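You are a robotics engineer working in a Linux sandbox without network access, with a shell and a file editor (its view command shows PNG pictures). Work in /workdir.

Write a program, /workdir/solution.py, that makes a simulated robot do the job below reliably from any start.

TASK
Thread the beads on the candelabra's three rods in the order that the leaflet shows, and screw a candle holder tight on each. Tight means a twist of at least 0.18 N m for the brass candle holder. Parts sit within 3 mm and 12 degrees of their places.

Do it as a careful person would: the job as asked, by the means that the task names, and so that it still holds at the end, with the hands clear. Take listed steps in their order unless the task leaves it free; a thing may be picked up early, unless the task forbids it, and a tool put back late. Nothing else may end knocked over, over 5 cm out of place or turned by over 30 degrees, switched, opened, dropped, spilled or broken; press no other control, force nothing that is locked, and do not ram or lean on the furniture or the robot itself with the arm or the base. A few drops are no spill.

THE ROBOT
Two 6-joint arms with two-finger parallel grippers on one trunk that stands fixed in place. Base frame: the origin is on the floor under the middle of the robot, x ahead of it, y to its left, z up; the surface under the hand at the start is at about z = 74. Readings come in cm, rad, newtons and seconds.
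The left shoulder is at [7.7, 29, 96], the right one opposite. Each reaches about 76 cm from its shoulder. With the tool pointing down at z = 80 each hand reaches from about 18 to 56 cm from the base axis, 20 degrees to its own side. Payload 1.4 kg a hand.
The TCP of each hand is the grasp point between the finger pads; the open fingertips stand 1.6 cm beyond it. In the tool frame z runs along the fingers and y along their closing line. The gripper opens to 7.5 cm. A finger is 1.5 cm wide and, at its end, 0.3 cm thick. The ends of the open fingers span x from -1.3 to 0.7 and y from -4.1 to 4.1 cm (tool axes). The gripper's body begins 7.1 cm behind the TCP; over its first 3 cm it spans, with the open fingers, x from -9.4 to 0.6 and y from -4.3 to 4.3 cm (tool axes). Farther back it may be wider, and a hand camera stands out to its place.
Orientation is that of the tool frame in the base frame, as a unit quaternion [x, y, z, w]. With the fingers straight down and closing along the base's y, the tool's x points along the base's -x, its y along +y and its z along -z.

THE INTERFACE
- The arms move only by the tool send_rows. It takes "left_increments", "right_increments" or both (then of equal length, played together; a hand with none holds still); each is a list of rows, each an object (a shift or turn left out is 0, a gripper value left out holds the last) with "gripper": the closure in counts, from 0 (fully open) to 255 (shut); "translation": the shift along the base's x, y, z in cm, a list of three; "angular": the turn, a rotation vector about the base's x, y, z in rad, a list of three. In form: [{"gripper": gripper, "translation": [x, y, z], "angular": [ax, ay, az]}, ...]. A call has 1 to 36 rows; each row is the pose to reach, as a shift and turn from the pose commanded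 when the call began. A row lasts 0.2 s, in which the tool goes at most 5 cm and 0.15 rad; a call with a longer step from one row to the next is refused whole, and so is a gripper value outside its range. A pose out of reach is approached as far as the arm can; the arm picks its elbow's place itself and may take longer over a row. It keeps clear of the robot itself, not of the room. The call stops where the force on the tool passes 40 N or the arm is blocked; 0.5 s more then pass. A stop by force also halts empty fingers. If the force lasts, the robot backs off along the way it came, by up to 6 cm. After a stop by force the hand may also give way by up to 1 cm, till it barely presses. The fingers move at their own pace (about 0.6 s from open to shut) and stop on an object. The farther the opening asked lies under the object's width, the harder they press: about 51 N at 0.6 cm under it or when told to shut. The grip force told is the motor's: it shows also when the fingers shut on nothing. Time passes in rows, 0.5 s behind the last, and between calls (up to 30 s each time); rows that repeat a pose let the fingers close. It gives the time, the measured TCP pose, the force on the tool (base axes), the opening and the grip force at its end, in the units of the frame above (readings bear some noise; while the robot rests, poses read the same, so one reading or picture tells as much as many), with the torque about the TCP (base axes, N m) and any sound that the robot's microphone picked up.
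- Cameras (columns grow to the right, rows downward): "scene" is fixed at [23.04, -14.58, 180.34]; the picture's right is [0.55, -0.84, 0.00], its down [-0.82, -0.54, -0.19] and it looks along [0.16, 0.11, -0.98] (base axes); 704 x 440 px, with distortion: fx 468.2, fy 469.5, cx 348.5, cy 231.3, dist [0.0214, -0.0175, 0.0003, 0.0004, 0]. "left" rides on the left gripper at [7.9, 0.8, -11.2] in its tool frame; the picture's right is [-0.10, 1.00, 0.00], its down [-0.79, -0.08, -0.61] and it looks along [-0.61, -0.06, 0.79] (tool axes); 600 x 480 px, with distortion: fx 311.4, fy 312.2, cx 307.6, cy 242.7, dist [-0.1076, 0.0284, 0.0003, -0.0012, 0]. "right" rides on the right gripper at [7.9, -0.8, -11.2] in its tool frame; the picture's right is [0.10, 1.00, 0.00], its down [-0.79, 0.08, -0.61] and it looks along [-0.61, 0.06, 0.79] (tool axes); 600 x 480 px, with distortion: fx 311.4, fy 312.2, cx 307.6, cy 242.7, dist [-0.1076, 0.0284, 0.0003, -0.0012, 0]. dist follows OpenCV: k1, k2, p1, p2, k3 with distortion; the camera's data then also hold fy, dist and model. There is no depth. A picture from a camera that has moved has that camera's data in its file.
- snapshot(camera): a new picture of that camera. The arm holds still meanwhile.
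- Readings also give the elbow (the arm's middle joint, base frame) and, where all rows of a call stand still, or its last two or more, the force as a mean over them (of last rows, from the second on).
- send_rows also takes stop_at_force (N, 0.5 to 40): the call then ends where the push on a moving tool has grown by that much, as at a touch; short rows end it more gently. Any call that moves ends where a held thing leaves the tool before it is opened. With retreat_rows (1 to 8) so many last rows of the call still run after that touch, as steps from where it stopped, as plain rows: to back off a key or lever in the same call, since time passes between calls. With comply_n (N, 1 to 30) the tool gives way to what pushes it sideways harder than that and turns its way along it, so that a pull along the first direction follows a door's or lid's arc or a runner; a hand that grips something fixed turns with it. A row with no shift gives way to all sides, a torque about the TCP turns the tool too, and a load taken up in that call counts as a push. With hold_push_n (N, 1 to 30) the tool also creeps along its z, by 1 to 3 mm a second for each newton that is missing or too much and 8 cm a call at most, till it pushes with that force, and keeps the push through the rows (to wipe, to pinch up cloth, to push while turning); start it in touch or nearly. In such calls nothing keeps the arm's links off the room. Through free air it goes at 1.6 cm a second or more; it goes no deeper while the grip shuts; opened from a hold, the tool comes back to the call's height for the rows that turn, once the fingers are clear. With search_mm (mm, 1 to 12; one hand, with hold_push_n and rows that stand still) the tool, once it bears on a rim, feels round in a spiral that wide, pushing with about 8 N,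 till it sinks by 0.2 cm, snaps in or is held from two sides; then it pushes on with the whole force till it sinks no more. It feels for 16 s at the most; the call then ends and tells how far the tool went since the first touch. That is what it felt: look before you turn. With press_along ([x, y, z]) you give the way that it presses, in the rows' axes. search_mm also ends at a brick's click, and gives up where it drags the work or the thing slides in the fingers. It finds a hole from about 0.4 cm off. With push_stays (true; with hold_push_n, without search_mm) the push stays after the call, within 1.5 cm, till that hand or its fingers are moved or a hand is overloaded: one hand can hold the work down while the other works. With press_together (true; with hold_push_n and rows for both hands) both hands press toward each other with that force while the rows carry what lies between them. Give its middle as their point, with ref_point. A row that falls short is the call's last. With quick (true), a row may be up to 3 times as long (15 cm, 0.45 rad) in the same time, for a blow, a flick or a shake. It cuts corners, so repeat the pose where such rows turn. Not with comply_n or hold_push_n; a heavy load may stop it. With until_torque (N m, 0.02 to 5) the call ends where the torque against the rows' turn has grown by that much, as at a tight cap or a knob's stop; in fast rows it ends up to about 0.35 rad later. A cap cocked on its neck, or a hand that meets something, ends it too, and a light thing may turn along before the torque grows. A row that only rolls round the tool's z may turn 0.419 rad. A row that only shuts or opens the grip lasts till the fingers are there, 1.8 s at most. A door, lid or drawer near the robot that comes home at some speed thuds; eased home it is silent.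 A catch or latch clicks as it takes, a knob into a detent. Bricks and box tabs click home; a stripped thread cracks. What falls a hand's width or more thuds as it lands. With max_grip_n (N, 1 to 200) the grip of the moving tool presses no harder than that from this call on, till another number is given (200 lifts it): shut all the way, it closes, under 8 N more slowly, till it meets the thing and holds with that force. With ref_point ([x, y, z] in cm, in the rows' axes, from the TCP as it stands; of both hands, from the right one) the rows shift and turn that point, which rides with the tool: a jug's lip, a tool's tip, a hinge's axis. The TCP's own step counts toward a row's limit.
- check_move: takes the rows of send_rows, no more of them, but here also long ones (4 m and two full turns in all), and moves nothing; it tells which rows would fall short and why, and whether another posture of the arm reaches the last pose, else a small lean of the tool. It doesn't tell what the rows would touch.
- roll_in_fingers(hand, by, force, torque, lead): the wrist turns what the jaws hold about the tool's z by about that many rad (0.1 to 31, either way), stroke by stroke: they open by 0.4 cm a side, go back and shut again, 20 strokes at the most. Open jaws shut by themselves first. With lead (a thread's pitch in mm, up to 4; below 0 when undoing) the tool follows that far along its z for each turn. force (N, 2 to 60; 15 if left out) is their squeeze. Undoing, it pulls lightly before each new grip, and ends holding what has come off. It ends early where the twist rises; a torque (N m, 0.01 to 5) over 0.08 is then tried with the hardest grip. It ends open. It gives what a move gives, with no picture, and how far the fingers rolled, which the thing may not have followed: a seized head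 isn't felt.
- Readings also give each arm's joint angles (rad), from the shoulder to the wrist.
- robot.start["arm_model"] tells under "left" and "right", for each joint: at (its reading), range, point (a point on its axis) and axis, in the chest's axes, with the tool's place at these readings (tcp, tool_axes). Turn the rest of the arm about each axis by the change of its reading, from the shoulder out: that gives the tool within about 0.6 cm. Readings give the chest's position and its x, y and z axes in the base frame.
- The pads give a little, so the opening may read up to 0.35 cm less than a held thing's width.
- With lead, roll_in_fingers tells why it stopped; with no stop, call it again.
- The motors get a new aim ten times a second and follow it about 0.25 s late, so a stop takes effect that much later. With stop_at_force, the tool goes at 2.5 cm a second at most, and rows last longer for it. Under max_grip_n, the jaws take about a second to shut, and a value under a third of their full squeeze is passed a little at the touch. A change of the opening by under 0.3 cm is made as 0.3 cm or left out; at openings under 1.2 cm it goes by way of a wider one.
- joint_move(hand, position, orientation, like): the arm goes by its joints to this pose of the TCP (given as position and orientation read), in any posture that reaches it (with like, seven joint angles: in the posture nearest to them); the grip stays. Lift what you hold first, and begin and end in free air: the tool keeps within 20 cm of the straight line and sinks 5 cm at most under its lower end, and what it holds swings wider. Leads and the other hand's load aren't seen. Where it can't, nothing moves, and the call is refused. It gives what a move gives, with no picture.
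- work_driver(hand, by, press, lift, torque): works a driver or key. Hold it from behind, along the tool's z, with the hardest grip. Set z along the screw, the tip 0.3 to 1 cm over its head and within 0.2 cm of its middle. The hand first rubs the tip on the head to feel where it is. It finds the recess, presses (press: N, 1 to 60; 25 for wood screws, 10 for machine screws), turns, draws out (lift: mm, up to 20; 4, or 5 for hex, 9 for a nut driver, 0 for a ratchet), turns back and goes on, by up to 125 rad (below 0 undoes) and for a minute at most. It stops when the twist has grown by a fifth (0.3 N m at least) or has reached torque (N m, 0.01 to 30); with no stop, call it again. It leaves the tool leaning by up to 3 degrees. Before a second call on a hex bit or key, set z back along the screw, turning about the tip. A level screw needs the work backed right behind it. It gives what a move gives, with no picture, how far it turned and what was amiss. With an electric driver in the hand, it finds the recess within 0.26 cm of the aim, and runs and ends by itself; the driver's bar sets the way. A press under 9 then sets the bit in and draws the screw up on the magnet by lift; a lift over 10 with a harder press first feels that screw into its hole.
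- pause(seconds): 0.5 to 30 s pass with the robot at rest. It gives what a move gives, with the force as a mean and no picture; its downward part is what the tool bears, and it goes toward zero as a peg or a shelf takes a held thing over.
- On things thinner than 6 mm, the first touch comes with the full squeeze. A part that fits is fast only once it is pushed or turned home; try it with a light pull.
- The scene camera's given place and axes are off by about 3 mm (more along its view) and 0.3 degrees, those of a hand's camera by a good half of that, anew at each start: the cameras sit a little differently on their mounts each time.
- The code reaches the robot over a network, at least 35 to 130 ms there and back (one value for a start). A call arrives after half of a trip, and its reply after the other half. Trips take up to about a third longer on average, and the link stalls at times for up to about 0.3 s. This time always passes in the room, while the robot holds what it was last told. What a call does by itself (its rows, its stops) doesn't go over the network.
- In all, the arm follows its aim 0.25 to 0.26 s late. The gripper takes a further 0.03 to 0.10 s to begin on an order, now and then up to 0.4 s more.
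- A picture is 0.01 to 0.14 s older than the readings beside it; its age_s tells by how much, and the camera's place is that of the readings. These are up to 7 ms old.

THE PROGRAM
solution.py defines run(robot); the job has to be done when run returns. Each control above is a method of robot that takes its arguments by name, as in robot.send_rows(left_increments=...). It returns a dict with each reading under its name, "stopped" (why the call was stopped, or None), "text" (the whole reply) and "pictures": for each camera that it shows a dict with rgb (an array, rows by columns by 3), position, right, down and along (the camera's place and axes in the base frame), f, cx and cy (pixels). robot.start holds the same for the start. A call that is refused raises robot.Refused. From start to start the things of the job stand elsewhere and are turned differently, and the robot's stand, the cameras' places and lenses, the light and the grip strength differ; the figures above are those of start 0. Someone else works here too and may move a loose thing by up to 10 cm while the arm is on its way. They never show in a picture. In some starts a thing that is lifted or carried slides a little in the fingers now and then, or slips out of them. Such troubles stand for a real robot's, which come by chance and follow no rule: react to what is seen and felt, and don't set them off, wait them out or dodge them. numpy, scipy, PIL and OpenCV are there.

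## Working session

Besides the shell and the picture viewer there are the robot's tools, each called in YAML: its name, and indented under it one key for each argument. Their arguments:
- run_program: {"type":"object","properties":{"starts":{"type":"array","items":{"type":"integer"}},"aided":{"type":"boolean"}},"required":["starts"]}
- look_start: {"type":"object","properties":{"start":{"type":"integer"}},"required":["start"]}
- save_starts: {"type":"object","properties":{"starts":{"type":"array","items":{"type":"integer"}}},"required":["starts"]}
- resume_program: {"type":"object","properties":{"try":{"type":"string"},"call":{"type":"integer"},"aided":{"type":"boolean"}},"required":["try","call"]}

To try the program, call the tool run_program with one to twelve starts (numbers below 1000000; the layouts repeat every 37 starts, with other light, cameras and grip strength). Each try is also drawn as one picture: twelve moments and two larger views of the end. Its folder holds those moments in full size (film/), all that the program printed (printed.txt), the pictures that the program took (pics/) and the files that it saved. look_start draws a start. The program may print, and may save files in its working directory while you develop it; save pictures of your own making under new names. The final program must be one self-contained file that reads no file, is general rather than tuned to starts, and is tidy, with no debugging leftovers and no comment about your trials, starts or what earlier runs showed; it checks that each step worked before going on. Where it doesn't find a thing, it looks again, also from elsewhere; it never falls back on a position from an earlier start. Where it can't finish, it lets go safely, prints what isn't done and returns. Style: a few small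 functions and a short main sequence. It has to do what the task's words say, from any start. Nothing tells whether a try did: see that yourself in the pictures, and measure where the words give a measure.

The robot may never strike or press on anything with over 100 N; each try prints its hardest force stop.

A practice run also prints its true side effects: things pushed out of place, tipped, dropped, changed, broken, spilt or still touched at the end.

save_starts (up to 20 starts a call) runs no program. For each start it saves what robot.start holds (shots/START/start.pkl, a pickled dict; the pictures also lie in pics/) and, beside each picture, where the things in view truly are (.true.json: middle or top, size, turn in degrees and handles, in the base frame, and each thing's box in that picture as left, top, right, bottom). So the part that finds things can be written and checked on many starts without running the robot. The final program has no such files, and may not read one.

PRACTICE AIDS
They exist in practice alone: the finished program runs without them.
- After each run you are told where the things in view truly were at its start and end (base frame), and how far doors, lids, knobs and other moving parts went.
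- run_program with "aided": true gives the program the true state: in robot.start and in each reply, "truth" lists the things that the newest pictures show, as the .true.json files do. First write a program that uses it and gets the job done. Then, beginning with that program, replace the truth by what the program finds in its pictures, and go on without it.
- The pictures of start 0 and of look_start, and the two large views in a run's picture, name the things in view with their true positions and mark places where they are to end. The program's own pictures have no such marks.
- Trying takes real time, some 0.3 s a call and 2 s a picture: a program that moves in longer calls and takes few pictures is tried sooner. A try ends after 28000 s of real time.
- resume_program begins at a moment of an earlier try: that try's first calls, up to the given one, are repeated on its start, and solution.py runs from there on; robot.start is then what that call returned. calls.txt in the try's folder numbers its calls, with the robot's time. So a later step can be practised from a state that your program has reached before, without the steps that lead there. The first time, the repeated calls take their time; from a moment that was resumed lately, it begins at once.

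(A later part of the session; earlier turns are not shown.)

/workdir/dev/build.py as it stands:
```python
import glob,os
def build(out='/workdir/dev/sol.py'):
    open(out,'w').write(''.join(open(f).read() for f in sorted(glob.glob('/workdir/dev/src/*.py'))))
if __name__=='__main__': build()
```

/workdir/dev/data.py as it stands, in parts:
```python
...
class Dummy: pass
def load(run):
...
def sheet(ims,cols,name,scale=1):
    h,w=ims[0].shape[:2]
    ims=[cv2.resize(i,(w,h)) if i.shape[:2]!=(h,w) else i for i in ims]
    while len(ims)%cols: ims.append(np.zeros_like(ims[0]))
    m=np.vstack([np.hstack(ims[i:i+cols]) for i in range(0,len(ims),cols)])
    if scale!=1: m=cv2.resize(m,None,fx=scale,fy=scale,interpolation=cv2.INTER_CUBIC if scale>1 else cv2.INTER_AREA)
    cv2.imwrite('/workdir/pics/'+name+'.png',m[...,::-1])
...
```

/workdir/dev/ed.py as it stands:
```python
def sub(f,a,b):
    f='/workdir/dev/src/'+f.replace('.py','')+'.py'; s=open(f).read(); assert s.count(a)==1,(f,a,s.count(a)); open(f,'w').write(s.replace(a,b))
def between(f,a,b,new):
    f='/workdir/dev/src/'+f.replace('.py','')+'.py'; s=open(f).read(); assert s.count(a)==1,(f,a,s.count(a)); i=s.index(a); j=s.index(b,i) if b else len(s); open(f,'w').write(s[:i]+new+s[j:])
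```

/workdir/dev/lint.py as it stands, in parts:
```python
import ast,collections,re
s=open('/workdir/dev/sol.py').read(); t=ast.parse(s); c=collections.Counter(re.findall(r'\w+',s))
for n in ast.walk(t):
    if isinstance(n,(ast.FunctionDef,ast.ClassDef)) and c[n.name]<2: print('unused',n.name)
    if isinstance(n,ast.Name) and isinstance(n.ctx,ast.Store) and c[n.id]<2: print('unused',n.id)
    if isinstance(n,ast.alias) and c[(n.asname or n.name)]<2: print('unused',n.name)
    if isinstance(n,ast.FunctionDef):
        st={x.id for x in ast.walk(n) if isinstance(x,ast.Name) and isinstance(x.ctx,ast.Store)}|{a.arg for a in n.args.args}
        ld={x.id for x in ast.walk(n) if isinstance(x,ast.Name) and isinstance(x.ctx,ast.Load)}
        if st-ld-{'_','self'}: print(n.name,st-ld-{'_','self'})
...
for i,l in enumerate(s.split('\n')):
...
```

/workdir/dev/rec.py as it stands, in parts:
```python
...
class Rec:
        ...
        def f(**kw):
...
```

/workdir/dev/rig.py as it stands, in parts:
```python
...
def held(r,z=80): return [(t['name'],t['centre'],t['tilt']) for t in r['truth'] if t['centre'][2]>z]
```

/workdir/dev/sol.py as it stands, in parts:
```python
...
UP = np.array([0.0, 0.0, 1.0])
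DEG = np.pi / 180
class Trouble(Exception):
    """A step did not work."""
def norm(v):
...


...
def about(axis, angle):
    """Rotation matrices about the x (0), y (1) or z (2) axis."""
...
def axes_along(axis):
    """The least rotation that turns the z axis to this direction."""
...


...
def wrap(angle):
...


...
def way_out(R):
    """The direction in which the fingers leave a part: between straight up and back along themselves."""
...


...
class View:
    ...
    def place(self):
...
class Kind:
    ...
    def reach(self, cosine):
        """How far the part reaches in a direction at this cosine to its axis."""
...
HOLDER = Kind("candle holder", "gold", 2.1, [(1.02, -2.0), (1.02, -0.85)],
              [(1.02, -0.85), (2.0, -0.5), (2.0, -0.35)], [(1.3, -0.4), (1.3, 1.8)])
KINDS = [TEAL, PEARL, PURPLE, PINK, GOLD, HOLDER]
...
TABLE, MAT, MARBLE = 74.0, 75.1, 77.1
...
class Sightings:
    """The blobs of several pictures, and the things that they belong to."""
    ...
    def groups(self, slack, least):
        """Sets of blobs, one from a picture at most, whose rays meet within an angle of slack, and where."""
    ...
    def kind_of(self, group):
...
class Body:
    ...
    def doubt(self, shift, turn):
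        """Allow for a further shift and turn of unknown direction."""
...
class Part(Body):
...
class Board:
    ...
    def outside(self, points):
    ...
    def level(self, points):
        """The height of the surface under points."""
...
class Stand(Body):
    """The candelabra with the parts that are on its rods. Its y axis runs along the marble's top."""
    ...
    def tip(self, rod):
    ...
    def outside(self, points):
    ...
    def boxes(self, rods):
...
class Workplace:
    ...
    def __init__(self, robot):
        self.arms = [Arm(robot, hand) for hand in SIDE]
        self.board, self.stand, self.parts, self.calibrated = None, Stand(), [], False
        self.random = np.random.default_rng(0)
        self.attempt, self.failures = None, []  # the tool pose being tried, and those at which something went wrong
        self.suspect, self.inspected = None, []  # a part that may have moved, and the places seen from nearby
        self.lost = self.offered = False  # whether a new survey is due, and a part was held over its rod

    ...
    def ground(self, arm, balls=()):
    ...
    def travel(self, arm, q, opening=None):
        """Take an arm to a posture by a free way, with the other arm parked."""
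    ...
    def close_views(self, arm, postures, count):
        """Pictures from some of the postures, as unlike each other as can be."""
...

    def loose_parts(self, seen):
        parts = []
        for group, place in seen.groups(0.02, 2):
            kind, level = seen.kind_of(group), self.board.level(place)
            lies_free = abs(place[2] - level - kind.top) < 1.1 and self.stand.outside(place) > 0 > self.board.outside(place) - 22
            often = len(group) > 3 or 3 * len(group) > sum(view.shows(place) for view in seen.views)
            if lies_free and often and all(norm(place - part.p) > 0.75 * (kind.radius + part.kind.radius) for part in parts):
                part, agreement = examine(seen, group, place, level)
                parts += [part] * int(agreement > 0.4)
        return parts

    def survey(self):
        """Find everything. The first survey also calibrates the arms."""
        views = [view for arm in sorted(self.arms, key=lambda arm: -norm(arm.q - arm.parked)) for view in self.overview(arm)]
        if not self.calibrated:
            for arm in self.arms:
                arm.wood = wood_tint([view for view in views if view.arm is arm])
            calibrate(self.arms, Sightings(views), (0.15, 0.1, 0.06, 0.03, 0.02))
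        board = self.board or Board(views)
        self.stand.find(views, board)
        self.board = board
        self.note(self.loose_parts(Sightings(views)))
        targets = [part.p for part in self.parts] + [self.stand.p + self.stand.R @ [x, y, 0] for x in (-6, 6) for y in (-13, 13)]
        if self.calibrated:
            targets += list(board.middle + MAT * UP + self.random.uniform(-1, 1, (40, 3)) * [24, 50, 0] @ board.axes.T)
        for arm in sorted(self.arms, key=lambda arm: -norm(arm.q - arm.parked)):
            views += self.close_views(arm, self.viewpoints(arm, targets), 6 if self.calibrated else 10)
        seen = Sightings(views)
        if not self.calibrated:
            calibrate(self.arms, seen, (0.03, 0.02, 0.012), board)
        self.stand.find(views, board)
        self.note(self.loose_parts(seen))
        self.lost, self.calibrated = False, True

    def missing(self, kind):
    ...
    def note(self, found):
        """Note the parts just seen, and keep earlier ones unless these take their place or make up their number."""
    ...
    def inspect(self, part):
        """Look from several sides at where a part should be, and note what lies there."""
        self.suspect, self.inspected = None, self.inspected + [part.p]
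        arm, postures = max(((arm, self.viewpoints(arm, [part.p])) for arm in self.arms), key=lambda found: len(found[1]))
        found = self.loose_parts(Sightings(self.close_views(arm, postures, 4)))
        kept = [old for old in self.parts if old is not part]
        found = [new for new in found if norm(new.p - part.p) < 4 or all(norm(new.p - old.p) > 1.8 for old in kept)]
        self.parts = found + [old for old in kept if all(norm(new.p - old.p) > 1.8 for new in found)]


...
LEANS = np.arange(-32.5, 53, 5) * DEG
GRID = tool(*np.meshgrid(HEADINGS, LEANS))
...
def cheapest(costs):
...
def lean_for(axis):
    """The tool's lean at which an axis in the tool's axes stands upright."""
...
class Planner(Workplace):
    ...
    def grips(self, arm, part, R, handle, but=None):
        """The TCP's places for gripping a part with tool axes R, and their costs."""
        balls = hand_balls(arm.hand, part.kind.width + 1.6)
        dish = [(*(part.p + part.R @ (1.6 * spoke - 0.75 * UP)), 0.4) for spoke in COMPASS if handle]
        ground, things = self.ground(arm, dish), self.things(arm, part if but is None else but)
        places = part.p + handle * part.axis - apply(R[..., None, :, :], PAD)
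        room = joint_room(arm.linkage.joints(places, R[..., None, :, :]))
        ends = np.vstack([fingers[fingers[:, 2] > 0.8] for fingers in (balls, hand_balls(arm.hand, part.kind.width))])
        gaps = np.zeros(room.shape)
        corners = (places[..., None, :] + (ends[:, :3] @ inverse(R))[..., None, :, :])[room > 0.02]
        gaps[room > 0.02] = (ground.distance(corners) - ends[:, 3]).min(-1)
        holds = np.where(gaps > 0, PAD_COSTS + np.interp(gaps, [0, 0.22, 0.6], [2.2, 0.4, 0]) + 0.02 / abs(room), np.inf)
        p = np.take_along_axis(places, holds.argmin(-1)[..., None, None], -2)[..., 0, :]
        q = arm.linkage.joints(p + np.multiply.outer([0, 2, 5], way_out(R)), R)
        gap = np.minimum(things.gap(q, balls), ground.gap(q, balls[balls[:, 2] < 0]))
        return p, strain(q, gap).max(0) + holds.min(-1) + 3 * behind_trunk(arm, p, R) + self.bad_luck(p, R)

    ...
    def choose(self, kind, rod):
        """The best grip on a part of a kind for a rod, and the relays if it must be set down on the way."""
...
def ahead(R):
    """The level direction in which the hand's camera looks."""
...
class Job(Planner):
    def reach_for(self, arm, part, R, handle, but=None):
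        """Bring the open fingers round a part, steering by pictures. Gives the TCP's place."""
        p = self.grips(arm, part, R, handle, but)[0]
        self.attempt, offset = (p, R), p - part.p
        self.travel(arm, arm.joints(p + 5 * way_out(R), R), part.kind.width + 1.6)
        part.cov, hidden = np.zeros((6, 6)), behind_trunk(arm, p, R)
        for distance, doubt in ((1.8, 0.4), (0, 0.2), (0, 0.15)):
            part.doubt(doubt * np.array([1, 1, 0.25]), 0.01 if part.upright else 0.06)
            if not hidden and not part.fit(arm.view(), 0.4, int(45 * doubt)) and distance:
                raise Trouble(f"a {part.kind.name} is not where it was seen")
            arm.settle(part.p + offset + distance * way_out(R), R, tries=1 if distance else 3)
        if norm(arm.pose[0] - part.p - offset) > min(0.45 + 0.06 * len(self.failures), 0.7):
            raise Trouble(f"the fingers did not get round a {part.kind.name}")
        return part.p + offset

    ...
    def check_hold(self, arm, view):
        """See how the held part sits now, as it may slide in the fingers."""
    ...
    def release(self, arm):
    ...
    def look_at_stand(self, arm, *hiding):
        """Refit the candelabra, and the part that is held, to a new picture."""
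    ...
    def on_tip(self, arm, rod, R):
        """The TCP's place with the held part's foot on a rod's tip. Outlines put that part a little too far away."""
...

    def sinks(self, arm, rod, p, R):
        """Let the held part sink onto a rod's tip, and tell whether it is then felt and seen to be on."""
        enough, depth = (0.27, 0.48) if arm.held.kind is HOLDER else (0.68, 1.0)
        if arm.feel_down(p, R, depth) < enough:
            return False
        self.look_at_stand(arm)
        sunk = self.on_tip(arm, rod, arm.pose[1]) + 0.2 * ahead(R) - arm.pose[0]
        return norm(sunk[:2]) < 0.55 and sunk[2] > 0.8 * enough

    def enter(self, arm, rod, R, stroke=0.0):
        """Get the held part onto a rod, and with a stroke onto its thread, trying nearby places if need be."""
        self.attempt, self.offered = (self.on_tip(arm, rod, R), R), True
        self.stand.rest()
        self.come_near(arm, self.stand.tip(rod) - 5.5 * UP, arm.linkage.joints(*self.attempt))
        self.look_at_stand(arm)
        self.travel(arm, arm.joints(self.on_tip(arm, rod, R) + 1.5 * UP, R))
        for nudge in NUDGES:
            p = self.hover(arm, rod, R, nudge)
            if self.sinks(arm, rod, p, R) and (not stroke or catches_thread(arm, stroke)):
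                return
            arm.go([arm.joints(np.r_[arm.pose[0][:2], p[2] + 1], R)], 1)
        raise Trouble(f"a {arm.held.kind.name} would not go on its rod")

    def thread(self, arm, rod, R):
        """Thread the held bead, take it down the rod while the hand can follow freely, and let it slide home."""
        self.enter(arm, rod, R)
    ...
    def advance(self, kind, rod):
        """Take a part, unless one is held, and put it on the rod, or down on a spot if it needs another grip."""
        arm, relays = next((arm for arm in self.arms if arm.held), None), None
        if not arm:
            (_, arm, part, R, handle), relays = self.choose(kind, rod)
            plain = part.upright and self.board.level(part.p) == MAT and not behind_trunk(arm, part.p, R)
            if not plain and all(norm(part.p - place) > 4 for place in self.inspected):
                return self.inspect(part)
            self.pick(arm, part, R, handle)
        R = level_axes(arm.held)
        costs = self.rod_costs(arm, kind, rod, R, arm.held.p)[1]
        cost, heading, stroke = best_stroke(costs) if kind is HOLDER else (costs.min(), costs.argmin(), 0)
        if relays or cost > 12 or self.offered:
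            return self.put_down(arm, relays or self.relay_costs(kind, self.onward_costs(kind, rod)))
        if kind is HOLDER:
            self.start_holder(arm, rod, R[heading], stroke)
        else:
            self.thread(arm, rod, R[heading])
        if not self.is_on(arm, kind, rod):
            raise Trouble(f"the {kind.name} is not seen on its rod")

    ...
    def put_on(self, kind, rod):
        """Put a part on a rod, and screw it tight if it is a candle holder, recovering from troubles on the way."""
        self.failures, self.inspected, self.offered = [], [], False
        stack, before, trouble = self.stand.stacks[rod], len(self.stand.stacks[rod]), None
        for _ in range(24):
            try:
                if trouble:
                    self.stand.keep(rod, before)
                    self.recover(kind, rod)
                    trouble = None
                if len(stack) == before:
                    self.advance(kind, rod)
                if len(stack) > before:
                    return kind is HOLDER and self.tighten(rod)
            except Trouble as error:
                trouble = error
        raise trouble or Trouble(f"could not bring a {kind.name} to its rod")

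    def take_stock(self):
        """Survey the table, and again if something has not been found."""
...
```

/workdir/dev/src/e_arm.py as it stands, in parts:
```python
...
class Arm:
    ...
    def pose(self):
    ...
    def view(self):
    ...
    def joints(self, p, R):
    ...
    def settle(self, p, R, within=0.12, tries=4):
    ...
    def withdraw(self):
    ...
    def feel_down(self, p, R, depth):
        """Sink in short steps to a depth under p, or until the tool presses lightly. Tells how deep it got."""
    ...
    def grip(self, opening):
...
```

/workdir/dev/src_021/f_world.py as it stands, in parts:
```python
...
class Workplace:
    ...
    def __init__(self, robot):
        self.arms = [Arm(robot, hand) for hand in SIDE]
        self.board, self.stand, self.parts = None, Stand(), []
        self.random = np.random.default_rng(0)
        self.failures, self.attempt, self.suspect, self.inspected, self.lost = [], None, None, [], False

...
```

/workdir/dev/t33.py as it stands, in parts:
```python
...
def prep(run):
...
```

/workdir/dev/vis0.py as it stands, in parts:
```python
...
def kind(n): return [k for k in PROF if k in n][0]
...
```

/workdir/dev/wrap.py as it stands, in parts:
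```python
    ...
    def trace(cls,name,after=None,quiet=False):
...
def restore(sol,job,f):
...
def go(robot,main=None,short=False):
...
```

```bash
cd /workdir/dev && grep -n "def axes_along" -A8 sol.py; awk '$1>=796 && $1<=900' ../runs/032_start49/trace.txt | grep -v "fit stand" | cut -c1-170 | head -36; echo; awk '$1>=940 && $1<=1090' ../runs/032_start50/trace.txt | grep -v "fit stand\|fit cand 0.00" | cut -c1-170 | head -50; echo; for f in $(grep -l "left the tool" ../runs/0*/trace.txt); do awk -v f=$f '$2=="pick"{p=$3" "substr($4,1,4)} /left the tool/{print f,$1,p}' $f; done
```

```text
49:def axes_along(axis):
50-    """The least rotation that turns the z axis to this direction."""
51-    return about(2, bearing(axis)) @ about(1, np.arccos(np.clip(axis[..., 2], -1, 1))) @ about(2, -bearing(axis))
52-
53-
54-def apply(R, v):
55-    return np.einsum("...ij,...j->...i", R, np.asarray(v, float))
56-
57-
 797    grip 2.51
 798     swing 0.12 True stopped in row 3 ( turned -0.04 real 2894 [0.18, -0.09, -0.06] [-4.6, 4.8, -2.6]
 802    grip 2.48
 804     swing 0.25 True stopped in row 6 ( turned -0.11 real 2954 [0.13, 0.08, -0.04] [-3.2, 3.3, 0.9]
 806  done t=973 real=2962 stand [51.08 -4.56 77.08] 11.1
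 806   advance cand 2
 806    pick r cand@[37.35  3.75 77.1 ]/0 h52/l32 1.00
 809     fit cand 0.83  [37.41  3.86 77.05] moved [ 0.06  0.11 -0.05] turn 0.2
 811     fit cand 0.84  [37.38  3.92 77.05] moved [-0.02  0.06  0.  ] turn 0.7
 813     fit cand 0.84  [37.37  3.91 77.09] moved [-0.01 -0.01  0.04] turn 0.4
 814     grip 2.48
 816     fit cand* 0.83  [0.68 0.04 1.73] moved [ 0.22  0.04 -0.01] turn 0.9
 816    start_holder r 2 h67/l34 1.57
 817     !! TROUBLE the right arm stopped: stopped in row 5 (right hand): the held thing left the tool; the commanded pose is now the measured one
 817   recover cand 2
 820     fit cand 0.00 [0.37 0.36] [ 52.49 -12.26  90.05] moved [0. 0. 0.] turn 0.0
 822     fit cand 0.00 [0.37 0.32] [ 52.5  -12.24  90.  ] moved [0. 0. 0.] turn 0.0
 824     fit cand 0.00 [0.24 0.3 ] [ 52.46 -12.1   89.96] moved [0. 0. 0.] turn 0.0
 824    is_on False
 824    survey
 874    stock [0, 0, 0, 0, 0, 2] stand [51.  -4.5 77.1] 11.1 cand@[43.2  -5.28 77.13]/52
 874    done t=1076 real=3111 stand [51.  -4.5 77.1] 11.1
 874   advance cand 2
 874    pick r cand@[33.68 14.67 77.1 ]/0 h59/l37 1.00
 876     fit cand 0.85  [33.66 14.77 77.01] moved [-0.01  0.1  -0.09] turn 0.3
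 878     fit cand 0.77 [0.77 0.78] [33.7  14.81 77.04] moved [0.03 0.04 0.03] turn 0.8
 880     fit cand 0.79 [0.79 0.79] [33.7  14.8  77.06] moved [ 0.   -0.01  0.02] turn 1.2
 881     grip 2.48
 883     fit cand* 0.84  [0.66 0.06 1.64] moved [ 0.14  0.06 -0.03] turn 0.6
 883    start_holder r 2 h45/l40 1.31
 885     fit cand* 0.69 [0.69 0.69] [0.75 0.05 1.6 ] moved [ 0.09  0.05 -0.04] turn 1.2
 887     fit cand* 0.80 [0.8 0.8] [0.69 0.05 1.71] moved [-0.06  0.05  0.11] turn 1.2
 889     fit cand* 0.91  [0.67 0.05 1.75] moved [-0.02  0.05  0.04] turn 0.6
 898     feel_down 0.18 of 0.48, off [0.05 0.09] F [-9.0, -2.4, 2.6]
 900     fit cand* 0.90  [0.66 0.05 1.77] moved [-0.01  0.05  0.02] turn 0.4

 940  done t=1113 real=4187 stand [43.84 -6.27 77.09] -7.2
 940   advance cand 1
 940    inspect cand@[23.05 -8.81 76.  ]/0
 948    stock [0, 0, 0, 0, 0, 1] stand [43.84 -6.27 77.09] -7.2
 948   done t=1125 real=4206 stand [43.84 -6.27 77.09] -7.2
 948   advance cand 1
 948    pick l cand@[23.06 -8.75 76.  ]/0 h-97/l42 1.00
 951     fit cand 0.84  [22.99 -8.92 75.93] moved [-0.07 -0.17 -0.07] turn 0.3
 953     fit cand 0.81  [22.99 -9.01 75.9 ] moved [ 0.   -0.09 -0.03] turn 0.5
 955     fit cand 0.82  [22.97 -9.03 75.93] moved [-0.02 -0.02  0.04] turn 0.5
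 956     grip 2.49
 957     !! TROUBLE the left arm stopped: stopped in row 4 (left hand): the held thing left the tool; the commanded pose is now the measured one
 957   recover cand 1
 958    survey
1008    stock [0, 0, 0, 0, 0, 1] stand [44.  -6.  77.1] -7.2
1008    done t=1207 real=4318 stand [44.  -6.  77.1] -7.2
1008   advance cand 1
1008    pick r cand@[22.96 -7.71 76.  ]/0 h112/l37 1.00
1011     fit cand 0.75 [0.75 0.75] [22.77 -7.6  75.83] moved [-0.19  0.12 -0.17] turn 0.3
1013     fit cand 0.81  [22.74 -7.5  75.81] moved [-0.03  0.1  -0.02] turn 1.2
1015     fit cand 0.76 [0.76 0.76] [22.79 -7.56 75.79] moved [ 0.05 -0.07 -0.02] turn 1.0
1017     grip 2.51
1019     fit cand* 0.00 [0.24 0.24] [0.54 0.   1.62] moved [0. 0. 0.] turn 0.0
1019    start_holder r 1 h75/l37 1.57
1020     !! TROUBLE the right arm stopped: stopped in row 1 (right hand): the held thing left the tool; the commanded pose is now the measured one
1020   recover cand 1
1027    is_on False
1027    survey
1077    stock [0, 0, 0, 0, 0, 1] stand [44.  -6.  77.1] -6.9
1077    done t=1298 real=4443 stand [44.  -6.  77.1] -6.9
1077   advance cand 1
1077    pick l cand@[23.   -9.34 76.  ]/0 h-119/l42 1.00
1080     fit cand 0.75 [0.75 0.75] [22.89 -9.51 75.89] moved [-0.11 -0.17 -0.11] turn 0.2
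1082     fit cand 0.72 [0.72 0.73] [22.89 -9.53 75.95] moved [-0.   -0.02  0.05] turn 0.4
1084     fit cand 0.84  [22.92 -9.47 75.93] moved [ 0.04  0.06 -0.02] turn 0.5
1086     grip 2.51
1088     fit cand* 0.81  [ 0.55 -0.02  1.63] moved [-0.08 -0.02  0.02] turn 0.6
1088    start_holder l 1 h0/l41 1.57
1090     fit cand* 0.84  [ 0.55 -0.03  1.66] moved [-0.   -0.03  0.02] turn 0.4

../runs/019_start5/trace.txt 851 r cand
../runs/019_start5/trace.txt 937 r cand
../runs/019_start8/trace.txt 797 r cand
../runs/020_start14/trace.txt 915 l pear
../runs/022_start14/trace.txt 785 l cand
../runs/024_start21/trace.txt 878 r cand
../runs/024_start9/trace.txt 831 r cand
../runs/025_start34/trace.txt 694 l cand
../runs/032_start49/trace.txt 817 r cand
../runs/032_start50/trace.txt 957 l cand
../runs/032_start50/trace.txt 1020 r cand
```

```bash
cd /workdir/dev && python3 t30.py 032_start50 953 958 | cut -c1-200; python3 t30.py 032_start50 1014 1021 | cut -c1-200; python3 t30.py 032_start49 812 818 | cut -c1-200; python3 - <<'EOF'
from data import *
ims=[]
for run,ns in(('032_start50',(954,1014,1018,1083,1087)),('032_start49',(815,))):
    arms,V,L=load(run)
    for n in ns:
        v=min(V,key=lambda v:abs(v.n-n)); im=cv2.imread(v.file)[::-1,::-1,::-1].copy(); cv2.putText(im,str(v.n),(2,28),0,1,(0,255,255),2); ims.append(im)
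sheet(ims,3,'crop',.7)
EOF
```

```text
953 send_rows {} 2 [22.71, -8.66, 78.02] [-1.7, 1.5, 1.1] [0.02, 0.05, -0.02] 4.2 None None
954 snapshot {'camera': 'left'} 0 None None None None None None
955 send_rows {} 2 [22.74, -8.71, 78.06] [0.5, 1.5, 0.7] [-0.03, -0.02, -0.05] 2.49 None None
956 send_rows {} 4 [22.94, -6.92, 82.4] [0.1, 0.0, 0.1] [-0.02, 0.0, 0.03] 0.0 stopped in row 4 (left hand): the held thing left the tool; the commanded pose is now the measured one None
957 send_rows {} 1 [22.91, -6.93, 82.4] [0.2, -0.5, -0.8] [0.0, -0.02, -0.05] 1.29 None None
1014 snapshot {'camera': 'right'} 0 None None None None None None
1015 send_rows {} 1 [22.52, -7.69, 78.07] [-0.7, 0.3, -3.9] [0.04, -0.04, -0.05] 4.2 None None
1016 send_rows {} 2 [22.52, -7.69, 78.06] [0.5, -0.7, 1.0] [0.05, -0.04, 0.02] 2.51 None None
1017 send_rows {} 4 [22.91, -9.34, 82.14] [0.4, 0.3, -1.5] [-0.04, 0.04, 0.01] 2.6 None None
1018 snapshot {'camera': 'right'} 0 None None None None None None
1019 send_rows {} 9 [23.93, -8.98, 82.83] [-0.2, 1.5, -2.0] [-0.05, -0.03, -0.06] 0.0 stopped in row 1 (right hand): the held thing left the tool; the commanded pose is now the measured one None
1020 send_rows {} 1 [23.85, -8.97, 82.84] [-1.0, -0.3, -0.1] [-0.02, 0.01, -0.01] 1.29 None None
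812 snapshot {'camera': 'right'} 0 None None None None None None
813 send_rows {} 2 [37.04, 4.2, 79.26] [-0.9, -1.4, 0.6] [0.05, -0.06, 0.01] 2.48 None None
814 send_rows {} 4 [35.93, 2.79, 83.74] [2.8, 4.0, -2.4] [0.02, -0.05, 0.02] 2.48 None None
815 snapshot {'camera': 'right'} 0 None None None None None None
816 send_rows {} 8 [45.01, -8.59, 89.92] [-1.5, -0.1, -2.9] [0.01, -0.1, -0.09] 0.0 stopped in row 5 (right hand): the held thing left the tool; the commanded pose is now the measured one None
817 send_rows {} 1 [45.02, -8.62, 89.89] [0.6, 0.1, -0.4] [-0.03, 0.0, -0.01] 1.29 None None
```

View /workdir/pics/crop.png

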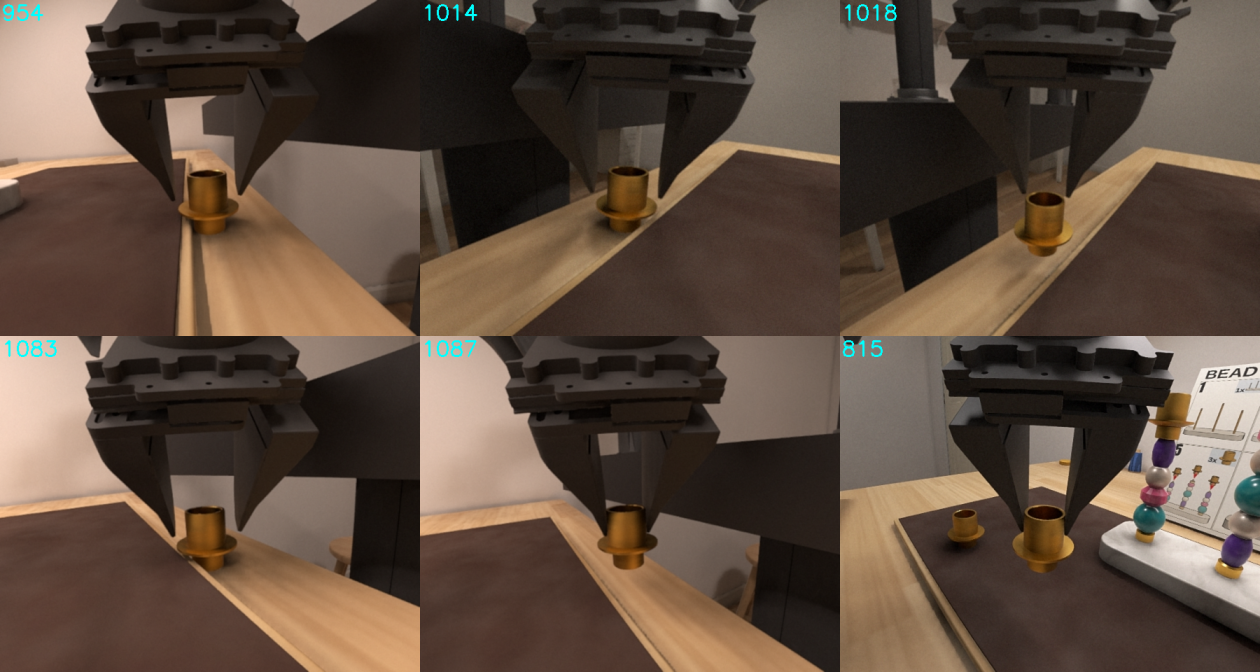

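```bash
cd /workdir/dev && cat ed.py | head -20; sed -n '/^class Board/,/^# -----.*workplace/p' sol.py
```

```text
def sub(f,a,b):
    f='/workdir/dev/src/'+f.replace('.py','')+'.py'; s=open(f).read(); assert s.count(a)==1,(f,a,s.count(a)); open(f,'w').write(s.replace(a,b))
def between(f,a,b,new):
    f='/workdir/dev/src/'+f.replace('.py','')+'.py'; s=open(f).read(); assert s.count(a)==1,(f,a,s.count(a)); i=s.index(a); j=s.index(b,i) if b else len(s); open(f,'w').write(s[:i]+new+s[j:])
class Board:
    """The felt board. Its x axis points away from the robot, to where the leaflet stands."""

    HALF = np.array([14.5, 35.0])

    def __init__(self, views):
        middle, yaw, contrast = best_rectangle(plan_view(views, "felt", MAT), self.HALF - 0.6, np.arange(-40, 41, 4) * DEG)
        self.middle, self.axes = np.r_[middle, 0], about(2, yaw)
        paper = plan_view(views, "pale", TABLE) * (abs(self.local(PLAN)[..., 0] - self.HALF[0] - 8) < 10)
        strip, turn, clearness = best_rectangle(paper, np.array([1.5, 21.0]), yaw + np.arange(-12, 13, 4) * DEG, 0)
        if min(contrast, clearness) < 0.3:
            raise Trouble("did not find the board and the leaflet")
        slope = about(2, turn) @ about(1, 25 * DEG)
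        self.ground = [box([50, 0, TABLE - 20], [100, 100, 20]), box(self.middle + (MAT - 5) * UP, [*self.HALF, 5], self.axes)]
        self.furniture = [box([*strip, TABLE] + slope @ [3.5, 0, 14], [5, 21.5, 17], slope),
                          box(self.middle + self.axes @ [50, 0, TABLE], [20, 90, 9], self.axes),
                          box(self.middle + self.axes @ [0, -78, TABLE], [90, 20, 90], self.axes)]

    def local(self, points):
        return (points - self.middle) @ self.axes

    def outside(self, points):
        return (abs(self.local(points)[..., :2]) - self.HALF).max(-1)

    def level(self, points):
        """The height of the surface under points."""
        return np.where(self.outside(points) < 0.3, MAT, TABLE)


class Stand(Body):
    """The candelabra with the parts that are on its rods. Its y axis runs along the marble's top."""

    HALF = np.array([4.19, 11.5])
    TIPS = np.array([[0, 7.8, 11.5], [0, 0, 14.7], [0, -7.8, 11.5]])
    SPREAD = [0.4, 0.4, 0.2, 0.007, 0.007, 0.025]

    def __init__(self):
        self.stacks = [[], [], []]
        super().__init__([], [0, 0, MARBLE], np.eye(3), self.SPREAD)
        self.build()

    def build(self):
        around = about(2, (np.arange(48) + 0.5) * np.pi / 24)[:, :, 0]
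        self.pieces = [(np.sign(around) * [*(self.HALF - 2.7), 0] + 2.7 * around, "marble")]
        for rod, (tip, stack) in enumerate(zip(self.TIPS, self.stacks)):
            self.pieces += [(piece + middle, kind.colour) for kind, middle in stack for piece in kind.pieces]
            if self.filled(rod) < tip[2]:
                bare = [(0.285, self.filled(rod) - tip[2]), (0.285, -0.7), (0.26, -0.06), (0.2, 0)]
                self.pieces.append((turned(bare) + tip, "gold"))

    def filled(self, rod):
        return max([middle[2] + kind.top for kind, middle in self.stacks[rod]], default=0.15)

    def seat(self, rod, kind):
        """Where the middle of the next part on a rod comes to lie; a candle holder sits on the thread's start."""
        foot = self.TIPS[rod, 2] - 0.5 if kind is HOLDER else self.filled(rod)
        return self.TIPS[rod] * [1, 1, 0] + (foot - kind.bottom) * UP

    def add(self, rod, kind):
        self.stacks[rod].append((kind, self.seat(rod, kind)))
        self.build()

    def screwed_down(self, rod):
        self.stacks[rod][-1] = HOLDER, self.seat(rod, HOLDER) - 0.4 * UP
        self.build()

    def keep(self, rod, count):
        del self.stacks[rod][count:]
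        self.build()

    def tip(self, rod):
        return self.p + self.R @ self.TIPS[rod]

    def rest(self, middle=None, yaw=None):
        """Take it to stand level, at a place known only roughly."""
        self.p = np.r_[self.p[:2] if middle is None else middle, MARBLE]
        self.R = about(2, bearing(self.R[:, 0]) if yaw is None else yaw)
        self.cov = np.diag(np.square(self.SPREAD))

    def find(self, views, board):
        marble = plan_view(views, "pale", MARBLE) * (board.outside(PLAN) < 3)
        middle, yaw, contrast = best_rectangle(marble, self.HALF, bearing(self.R[:, 0]) + np.arange(-90, 90, 6) * DEG)
        if contrast < 0.35:
            raise Trouble("did not find the candelabra")
        self.rest(middle, yaw)

    def outside(self, points):
        return (abs(((points - self.p) @ self.R)[..., :2]) - self.HALF).max(-1)

    def boxes(self, rods):
        marble = [box(self.p - UP, [*(self.HALF - 2.7 + 2.85 * spoke[:2]), 1], self.R) for spoke in COMPASS[1:4]]
        return marble + [box(self.tip(rod) - 7.5 * UP, [0.3, 0.3, 7.5]) for rod in rods]

    def balls(self, rods):
        return [(*(self.p + self.R @ middle), kind.bulk) for rod in rods for kind, middle in self.stacks[rod]]

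    def next_on(self, rod, kind):
        return Part(kind, self.p + self.R @ self.seat(rod, kind), UP)

    def shows_next(self, view, rod, kind):
        """Whether a picture shows a further part on a rod more clearly than the bare rod."""
        hiding = [Outline(view, self.p + (middle + placed.points) @ self.R.T, placed.colour)
                  for other, stack in enumerate(self.stacks) if other != rod for placed, middle in stack]
        section = self.seat(rod, kind) + turned([(0.285, kind.bottom + 0.1), (0.285, kind.top)])
        bare = Body([(section, "gold")], self.p, self.R, [0.1] * 3 + [0.002] * 3)
        return self.next_on(rod, kind).fit(view, 0.58, 5, hiding) > bare.draw_to_edges(view, 3, hiding)

    def topmost(self, rod):
        kind, middle = self.stacks[rod][-1]
        return Part(kind, self.p + self.R @ middle, UP)


# ---------------------------------------------------------------- driving an arm

class Arm:
    """One arm, driven by its true joint angles.

    Its errors are six joint offsets, the TCP's shift in a plain posture, the shoulder's tilt and the
    camera's shift on its mount.
    """

    def __init__(self, robot, hand):
        self.robot, self.hand, self.wood, self.held = robot, hand, None, None
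        self.linkage = Linkage([6.0, 30.0 * SIDE[hand], 96.0])
        self.parked = self.linkage.joints(np.array([24, 30.0 * SIDE[hand], 99]), tool(0, 0.2))
        self.set_errors(USUAL_ERRORS[0])
        self.read(robot.start)
        self.aim = self.reading

    def set_errors(self, errors):
        self.errors, self.shift = errors, np.zeros(3)
        self.shift = errors[6:9] + self.linkage.pose(PLAIN_POSTURE)[0] - self.linkage.pose(self.corrected(PLAIN_POSTURE))[0]

    @property
    def q(self):
        return self.corrected(self.reading)

    @property
    def pose(self):
        return self.linkage.pose(self.q)

    def corrected(self, reading):
        """The true joint angles at a reading. Near full stretch the joints make only a part of the tilt and shift."""
        q = reading + self.errors[:6] + sag(reading + self.errors[:6])
        (p, R), tilt = self.linkage.pose(q), self.errors[9:12] / 1000
        nearby = p + np.cross(tilt, p - self.linkage.shoulder) + self.shift / 1000, rotation(tilt) @ R
        change = 1000 * (self.linkage.joints(*nearby) - q)
        return q + change / np.maximum(abs(change).max(-1, keepdims=True) / 0.14, 1)

    def reading_at(self, q):
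        reading = np.array(q)
        for _ in range(10):
            reading += 0.8 * (q - self.corrected(reading))
        return reading

    @property
    def mount(self):
        place, turn = CAMERA_MOUNT[self.hand]
        return place + self.errors[12:], rotation(turn)

    def camera(self, q):
        (p, R), (place, axes) = self.linkage.pose(q), self.mount
        return p + apply(R, place), R @ axes

    def tip_lines(self):
        place, axes = self.mount
        return unit(FINGERTIPS - place) @ axes

    def read(self, reply):
        R = Rotation.from_quat(reply[self.hand + "_orientation"]).as_matrix()
        self.reading = self.linkage.joints(np.array(reply[self.hand + "_position"]), R)
        self.opening, self.squeeze = reply[self.hand + "_gripper_width"], reply[self.hand + "_grasp_force"]
        self.reply = reply

    def view(self):
        return View(self, self.robot.snapshot(camera=self.hand)["pictures"][self.hand])

    def send(self, postures, opening=None, **options):
        """Command true postures, one to a row if the step allows. Tells whether a torque stop ended the move."""
        aims = self.reading_at(postures)
        aims = np.vstack([postures_between(a, b, 4.8, 0.145) for a, b in zip([self.aim, *aims], aims)])
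        for begin in range(0, len(aims), 36):
            batch = aims[begin:begin + 36]
            (p0, R0), (p, R) = self.linkage.pose(self.aim), self.linkage.pose(batch)
            rows = [{"translation": shift.tolist(), "angular": turn.tolist()}
                    for shift, turn in zip(p - p0, Rotation.from_matrix(R @ R0.T).as_rotvec())]
            if opening is not None:
                rows[0]["gripper"] = int(round(255 * (1 - np.clip(opening / 7.5, 0, 1))))
            try:
                self.read(self.robot.send_rows(**{self.hand + "_increments": rows}, **options))
            except self.robot.Refused as refusal:
                raise Trouble(f"a move of the {self.hand} arm was refused: {refusal}") from None
            stopped = self.reply["stopped"] or next((key for key in self.reply if "out of reach" in key), None)
            self.aim = self.reading if stopped else batch[-1]
            if stopped and "until_torque" in options and "torque" in stopped:
                return True
            if stopped:
                raise Trouble(f"the {self.hand} arm stopped: {stopped}")
        return False

    def go(self, stops, step=3.5, **options):
        stops = [self.corrected(self.aim)] + list(stops)
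        self.send(np.vstack([postures_between(a, b, step) for a, b in zip(stops, stops[1:])]), **options)

    def joints(self, p, R):
        q = self.linkage.joints(p, R)
        if joint_room(q).min() < -0.08:
            raise Trouble(f"a pose is out of the {self.hand} arm's reach")
        return q

    def slide(self, p, R, step=1.5):
        """Go straight to a pose; the command keeps the lead that friction and load now ask of it."""
        start = self.pose[0]
        way = self.joints(np.linspace(start, p, int(norm(p - start) / 2) + 2)[1:], R)
        self.go(way + self.corrected(self.aim) - self.q, step)

    def settle(self, p, R, within=0.12, tries=4):
        for _ in range(tries):
            if norm(self.pose[0] - p) > within:
                self.slide(p, R)

    def withdraw(self):
        p, R = self.pose
        self.slide(p + 4 * way_out(R), R)

    def feel_down(self, p, R, depth):
        """Sink in short steps to a depth under p, or until the tool presses lightly. Tells how deep it got."""
        for _ in range(int((self.pose[0][2] - p[2] + depth + 1.8) / 0.3)):
            if p[2] - self.pose[0][2] < depth:
                self.slide(np.r_[p[:2], self.pose[0][2] - 0.3], R)
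        return p[2] - self.pose[0][2]

    def swing(self, pivot, p, R, angles, push=0.0, **options):
        """Turn a pose about the upright through a pivot, one angle to a row, pushing down with a force."""
        turns = about(2, angles)
        q = self.joints(pivot + apply(turns, p - pivot), turns @ R)
        levers = (self.linkage.pose(q[:, None] + 1e-4 * np.eye(6))[0] - self.linkage.pose(q[:, None])[0])[..., 2] / 1e-4
        return self.send(q - push * levers / JOINT_STIFFNESS, **options)

    def grip(self, opening):
        self.send([self.corrected(self.aim)] * (1 if opening else 2), opening)

    def balls(self, opening=None):
        """The hand as balls, with the part that it holds."""
        balls = hand_balls(self.hand, opening or self.opening)
        return np.vstack([balls, [*self.held.p, self.held.kind.bulk]]) if self.held else balls


# ---------------------------------------------------------------- the workplace and how it is surveyed
```

```bash
cd /workdir/dev && sed -n 1236,1258p sol.py
```

```text
                yield costs.min() - 3 * (self.stand.outside(part.p) < 4), arm, part, GRID[cheapest(costs)], handle

    def choose(self, kind, rod):
        """The best grip on a part of a kind for a rod, and the relays if it must be set down on the way."""
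        parts, onward, relays = [part for part in self.parts if part.kind is kind], self.onward_costs(kind, rod), None
        best = min(self.choices([part for part in parts if part.upright], onward), key=itemgetter(0), default=[np.inf])
        if best[0] > 12:
            relays = self.relay_costs(kind, onward)
            other = min(self.choices(parts, onward, relays), key=itemgetter(0), default=[np.inf])
            best, relays = (other, relays) if other[0] < best[0] else (best, None)
        if best[0] == np.inf:
            self.lost = True
            raise Trouble(f"found no {kind.name} that can be taken")
        return best, relays


# ---------------------------------------------------------------- taking, threading and screwing

NUDGES = [0, -0.18, 0.18, 0, -0.38, 0.38]  # along the line of sight, where the camera judges a place worst
PITCH = 0.1
SNUG, TIGHT = 0.12, 0.25  # N m
```

```bash
cd /workdir/dev && cp -r src src_032 && cat > e33.py <<'EOF'
from ed import *
sub('h_job','0.01 if part.upright else 0.06)','0.002 if part.upright else 0.06)')
between('h_job','    def sinks(self, arm, rod, p, R):','    def enter(self','''    def sinks(self, arm, rod, p, R):
        """Let the held part sink onto a rod's tip, and tell whether it is then felt and seen to be on.

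        The thread sets a candle holder in line with the rod; one that stands askew has missed it.
        """
        holder = arm.held.kind is HOLDER
        enough, depth = (0.27, 0.48) if holder else (0.68, 1.0)
        if arm.feel_down(p, R, depth) < enough:
            return False
        arm.held.doubt(0, 0.05 * holder)
        self.look_at_stand(arm)
        sunk = self.on_tip(arm, rod, arm.pose[1]) + 0.2 * ahead(R) - arm.pose[0]
        askew = holder and not -2.2 * DEG < lean_for(arm.held.axis) - lean_for(self.stand.R[:, 2] @ arm.pose[1]) < 1.8 * DEG
        return norm(sunk[:2]) < 0.55 and sunk[2] > 0.8 * enough and not askew

''')
sub('h_job','''            arm.go([arm.joints(np.r_[arm.pose[0][:2], p[2] + 1], R)], 1)
''','''            arm.go([arm.joints(np.r_[arm.pose[0][:2], p[2] + 1], R)], 1)
            if stroke:
                self.check_hold(arm, arm.view())
                R = axes_along(R @ arm.held.axis).T @ R
''')
sub('f_world','''    def loose_parts(self, seen):''','''    def level(self, place):
        return MARBLE if self.stand.outside(place) < 0 else self.board.level(place)

    def loose_parts(self, seen):''')
sub('f_world','''seen.kind_of(group), self.board.level(place)
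            lies_free = abs(place[2] - level - kind.top) < 1.1 and self.stand.outside(place) > 0 > self.board.outside(place) - 22
''','''seen.kind_of(group), self.level(place)
            off_rods = min(norm((place - self.stand.tip(rod))[:2]) for rod in range(3)) > kind.radius + 0.9
            lies_free = off_rods and abs(place[2] - level - kind.top) < 1.1 and self.board.outside(place) < 22
''')
sub('g_plan','''        places = part.p + handle * part.axis''','''        if self.level(part.p) == MARBLE:
            ground.boxes = ground.boxes + self.stand.boxes([])
        places = part.p + handle * part.axis''')
sub('h_job','self.board.level(part.p) == MAT','self.level(part.p) == MAT')
EOF
python3 e33.py && python3 build.py && cat > t40.py <<'EOF'
from t33 import *
import wrap
tot=0
for pat in sys.argv[1:]:
  for d in sorted(glob.glob('/workdir/runs/%s*'%pat)):
    run=os.path.basename(d); V,L,F=prep(run); r=Dummy(); r.start=L[0]['r']
    for l in open(d+'/trace.txt'):
        w=l.split()
        if len(w)>1 and w[1] in('survey','inspect'): a=int(w[0]); what=w[1]
        if len(w)>1 and w[1]=='stock' and a<1300:
            b=int(w[0]); job=Job(r); fs=sorted(glob.glob(d+'/state_*')); wrap.restore(sol,job,max([f for f in fs if int(f[-8:-4])<=b] or fs[:1]))
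            try: parts=job.loose_parts(Sightings([v for n,v in V.items() if a<=n<b]))
            except Trouble: continue
            tot+=1
            for p in parts:
                if job.level(p.p)==MARBLE: print(run,what,b,p.kind.name,p.p,(p.p-job.stand.p)@job.stand.R,p.axis,flush=True)
print('surveys',tot)
EOF
(python3 t40.py 032 024 & python3 t40.py 025 028; wait)
```

```text
032_start53 inspect 898 gold spacer [ 49.64 -14.57  75.65] [ 3.94 -9.61 -1.41] [ 0.00  0.00  1.00]
028_start114 survey 1023 pink bead [ 54.66   1.39  78.27] [ 3.04  4.67  1.17] [-0.46  0.40 -0.79]
032_start67 survey 1152 candle holder [ 52.29   7.96  79.34] [ 2.49  2.26  2.24] [-0.00 -0.38  0.92]
028_start129 inspect 968 gold spacer [61.26 -0.32 77.65] [-1.15  5.60  0.86] [ 0.00  0.00  1.00]
028_start31 inspect 671 teal bead [ 55.14   6.72  78.70] [  2.25  10.96   1.50] [ 0.06 -0.99  0.13]
028_start55 inspect 748 teal bead [64.03 -2.57 78.69] [ 2.25  4.15  1.52] [ 0.32 -0.52  0.79]
028_start55 inspect 803 purple bead [61.71 -8.80 78.40] [ 1.10 -2.54  1.29] [ 0.00  0.00  1.00]
surveys 116
028_start92 inspect 830 purple bead [61.71 -8.61 78.55] [ 0.69 -2.39  1.55] [ 0.21 -0.57  0.79]
028_start92 inspect 846 teal bead [63.14 -0.75 78.60] [ 0.73  5.60  1.62] [ 0.00  0.00  1.00]
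028_start92 inspect 846 purple bead [61.73 -9.40 78.40] [ 0.85 -3.17  1.40] [ 0.00  0.00  1.00]
surveys 173
```

```bash
cd /workdir/dev && cat > e34.py <<'EOF'
from ed import *
between('f_world','    def loose_parts(self, seen):','            often =','''    def loose_parts(self, seen, strayed):
        """The parts that lie about. On the marble, where the stacks mislead the eye, only strayed kinds count."""
        parts = []
        for group, place in seen.groups(0.02, 2):
            kind, level = seen.kind_of(group), self.level(place)
            off_rods = min(norm((place - self.stand.tip(rod))[:2]) for rod in range(3)) > kind.radius + 0.9
            if level == MARBLE and not (kind in strayed and off_rods):
                continue
            lies_free = abs(place[2] - level - kind.top) < 1.1 and self.board.outside(place) < 22
''')
sub('f_world','''        self.note(self.loose_parts(Sightings(views)))
''','''        strayed = [kind for kind in KINDS if self.calibrated and self.missing(kind) > 0]
        self.note(self.loose_parts(Sightings(views), strayed))
''')
sub('f_world','self.note(self.loose_parts(seen))','self.note(self.loose_parts(seen, strayed))')
sub('f_world','''        found = self.loose_parts(Sightings(self.close_views(arm, postures, 4)))
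''','''        strayed = [part.kind] if self.level(part.p) == MARBLE else []
        found = self.loose_parts(Sightings(self.close_views(arm, postures, 4)), strayed)
''')
EOF
python3 e34.py && python3 build.py && cat > t41.py <<'EOF'
from t33 import *
import wrap
run='032_start67'; d='/workdir/runs/'+run; V,L,F=prep(run); r=Dummy(); r.start=L[0]['r']; fs=sorted(glob.glob(d+'/state_*'))
for b in (805,1152,1202,1252,1302,1352,1402,1452):
    job=Job(r); wrap.restore(sol,job,max(f for f in fs if int(f[-8:-4])<=b))
    print(b,[(p.kind.name,p.p,p.axis) for p in job.loose_parts(Sightings([v for n,v in V.items() if b-50<=n<b]),[HOLDER]) if job.level(p.p)==MARBLE])
rng=np.random.default_rng(1)
for xy in [(2.5,2.3),(-2.5,3.9),(-2.5,-3.9),(-3,0),(0,3.9),(-3,9.5),(-3,-9.5)]:
    out=[]
    for k in range(4):
        ax=about(2,rng.uniform(0,6.3))@about(1,52*DEG*(k>0))@UP; p=job.stand.p+job.stand.R@[*xy,HOLDER.reach(-ax[2])]
        job.parts=[Part(HOLDER,p,ax)]
        try: out.append(job.choose(HOLDER,1)[0][0])
        except Trouble: out.append(np.inf)
    print(xy,np.array(out))
EOF
python3 t41.py
```

```text
805 []
1152 [('candle holder', array([ 52.29,   7.96,  79.34]), array([-0.00, -0.38,  0.92]))]
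1202 []
1252 []
1302 []
1352 []
1402 []
1452 []
(2.5, 2.3) [ inf  inf  inf  inf]
(-2.5, 3.9) [  2.32  10.84  15.80  12.06]
(-2.5, -3.9) [  2.21  31.27  17.17   7.29]
(-3, 0) [  0.64  15.74  10.11   4.39]
(0, 3.9) [   inf    inf  44.02    inf]
(-3, 9.5) [  0.75   7.67   4.77  17.58]
(-3, -9.5) [  0.86   6.78   4.25  17.28]
```

```bash
cd /workdir/dev && cat > e35.py <<'EOF'
from ed import *
sub('f_world','''self.board, self.stand, self.parts, self.calibrated = None, Stand(), [], False
''','''self.board, self.stand, self.parts = None, Stand(), []
        self.calibrated, self.surveys = False, 0
''')
sub('f_world','''also calibrates the arms."""
''','''also calibrates the arms."""
        self.surveys += 1
''')
sub('h_job','self.failures, self.inspected, self.offered = [], [], False','self.failures, self.inspected, self.offered, self.surveys = [], [], False, 0')
sub('h_job','''                trouble = error
''','''                trouble = error
                if self.surveys > 12:
                    break
''')
EOF
python3 e35.py && python3 build.py && python3 lint.py; cat >> wrap.py <<'EOF'
def drop_on_marble(sol,rec):
    sh=sol.Job.start_holder; done=[]
    def start_holder(j,arm,rod,R,stroke):
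        if rod==1 and not done and j.stand.p[0]<47:
            done.append(1); side=-np.sign(j.stand.R[:,0]@sol.ahead(R))
            p=j.stand.p+j.stand.R@[side*3.0,3.9*np.sign(j.stand.R[:,1]@(arm.linkage.shoulder-j.stand.p)),2.7]
            j.parts.append(sol.Part(sol.HOLDER,p,sol.UP)); c=j.grips(arm,j.parts[-1],sol.GRID,sol.CUP)[1]; j.parts.pop()
            c=c+30*abs(sol.LEANS[:,None]-sol.lean_for(arm.held.axis)+.35); R=sol.GRID[sol.cheapest(c)]; p=p-R@arm.held.p
            j.travel(arm,arm.joints(p+5*sol.way_out(R),R)); arm.settle(p,R); j.release(arm); arm.grip(6); arm.withdraw(); print('test drop')
            raise sol.Trouble('test drop')
        return sh(j,arm,rod,R,stroke)
    sol.Job.start_holder=start_holder; sol.run(rec)
EOF
cd /workdir && cat > solution.py <<'EOF'
import sys; sys.path.insert(0,'/workdir/dev'); import wrap
def run(robot): wrap.go(robot,wrap.drop_on_marble,True)
EOF
```

```text
long route 30
long calibrate 32
unused run
1607
```

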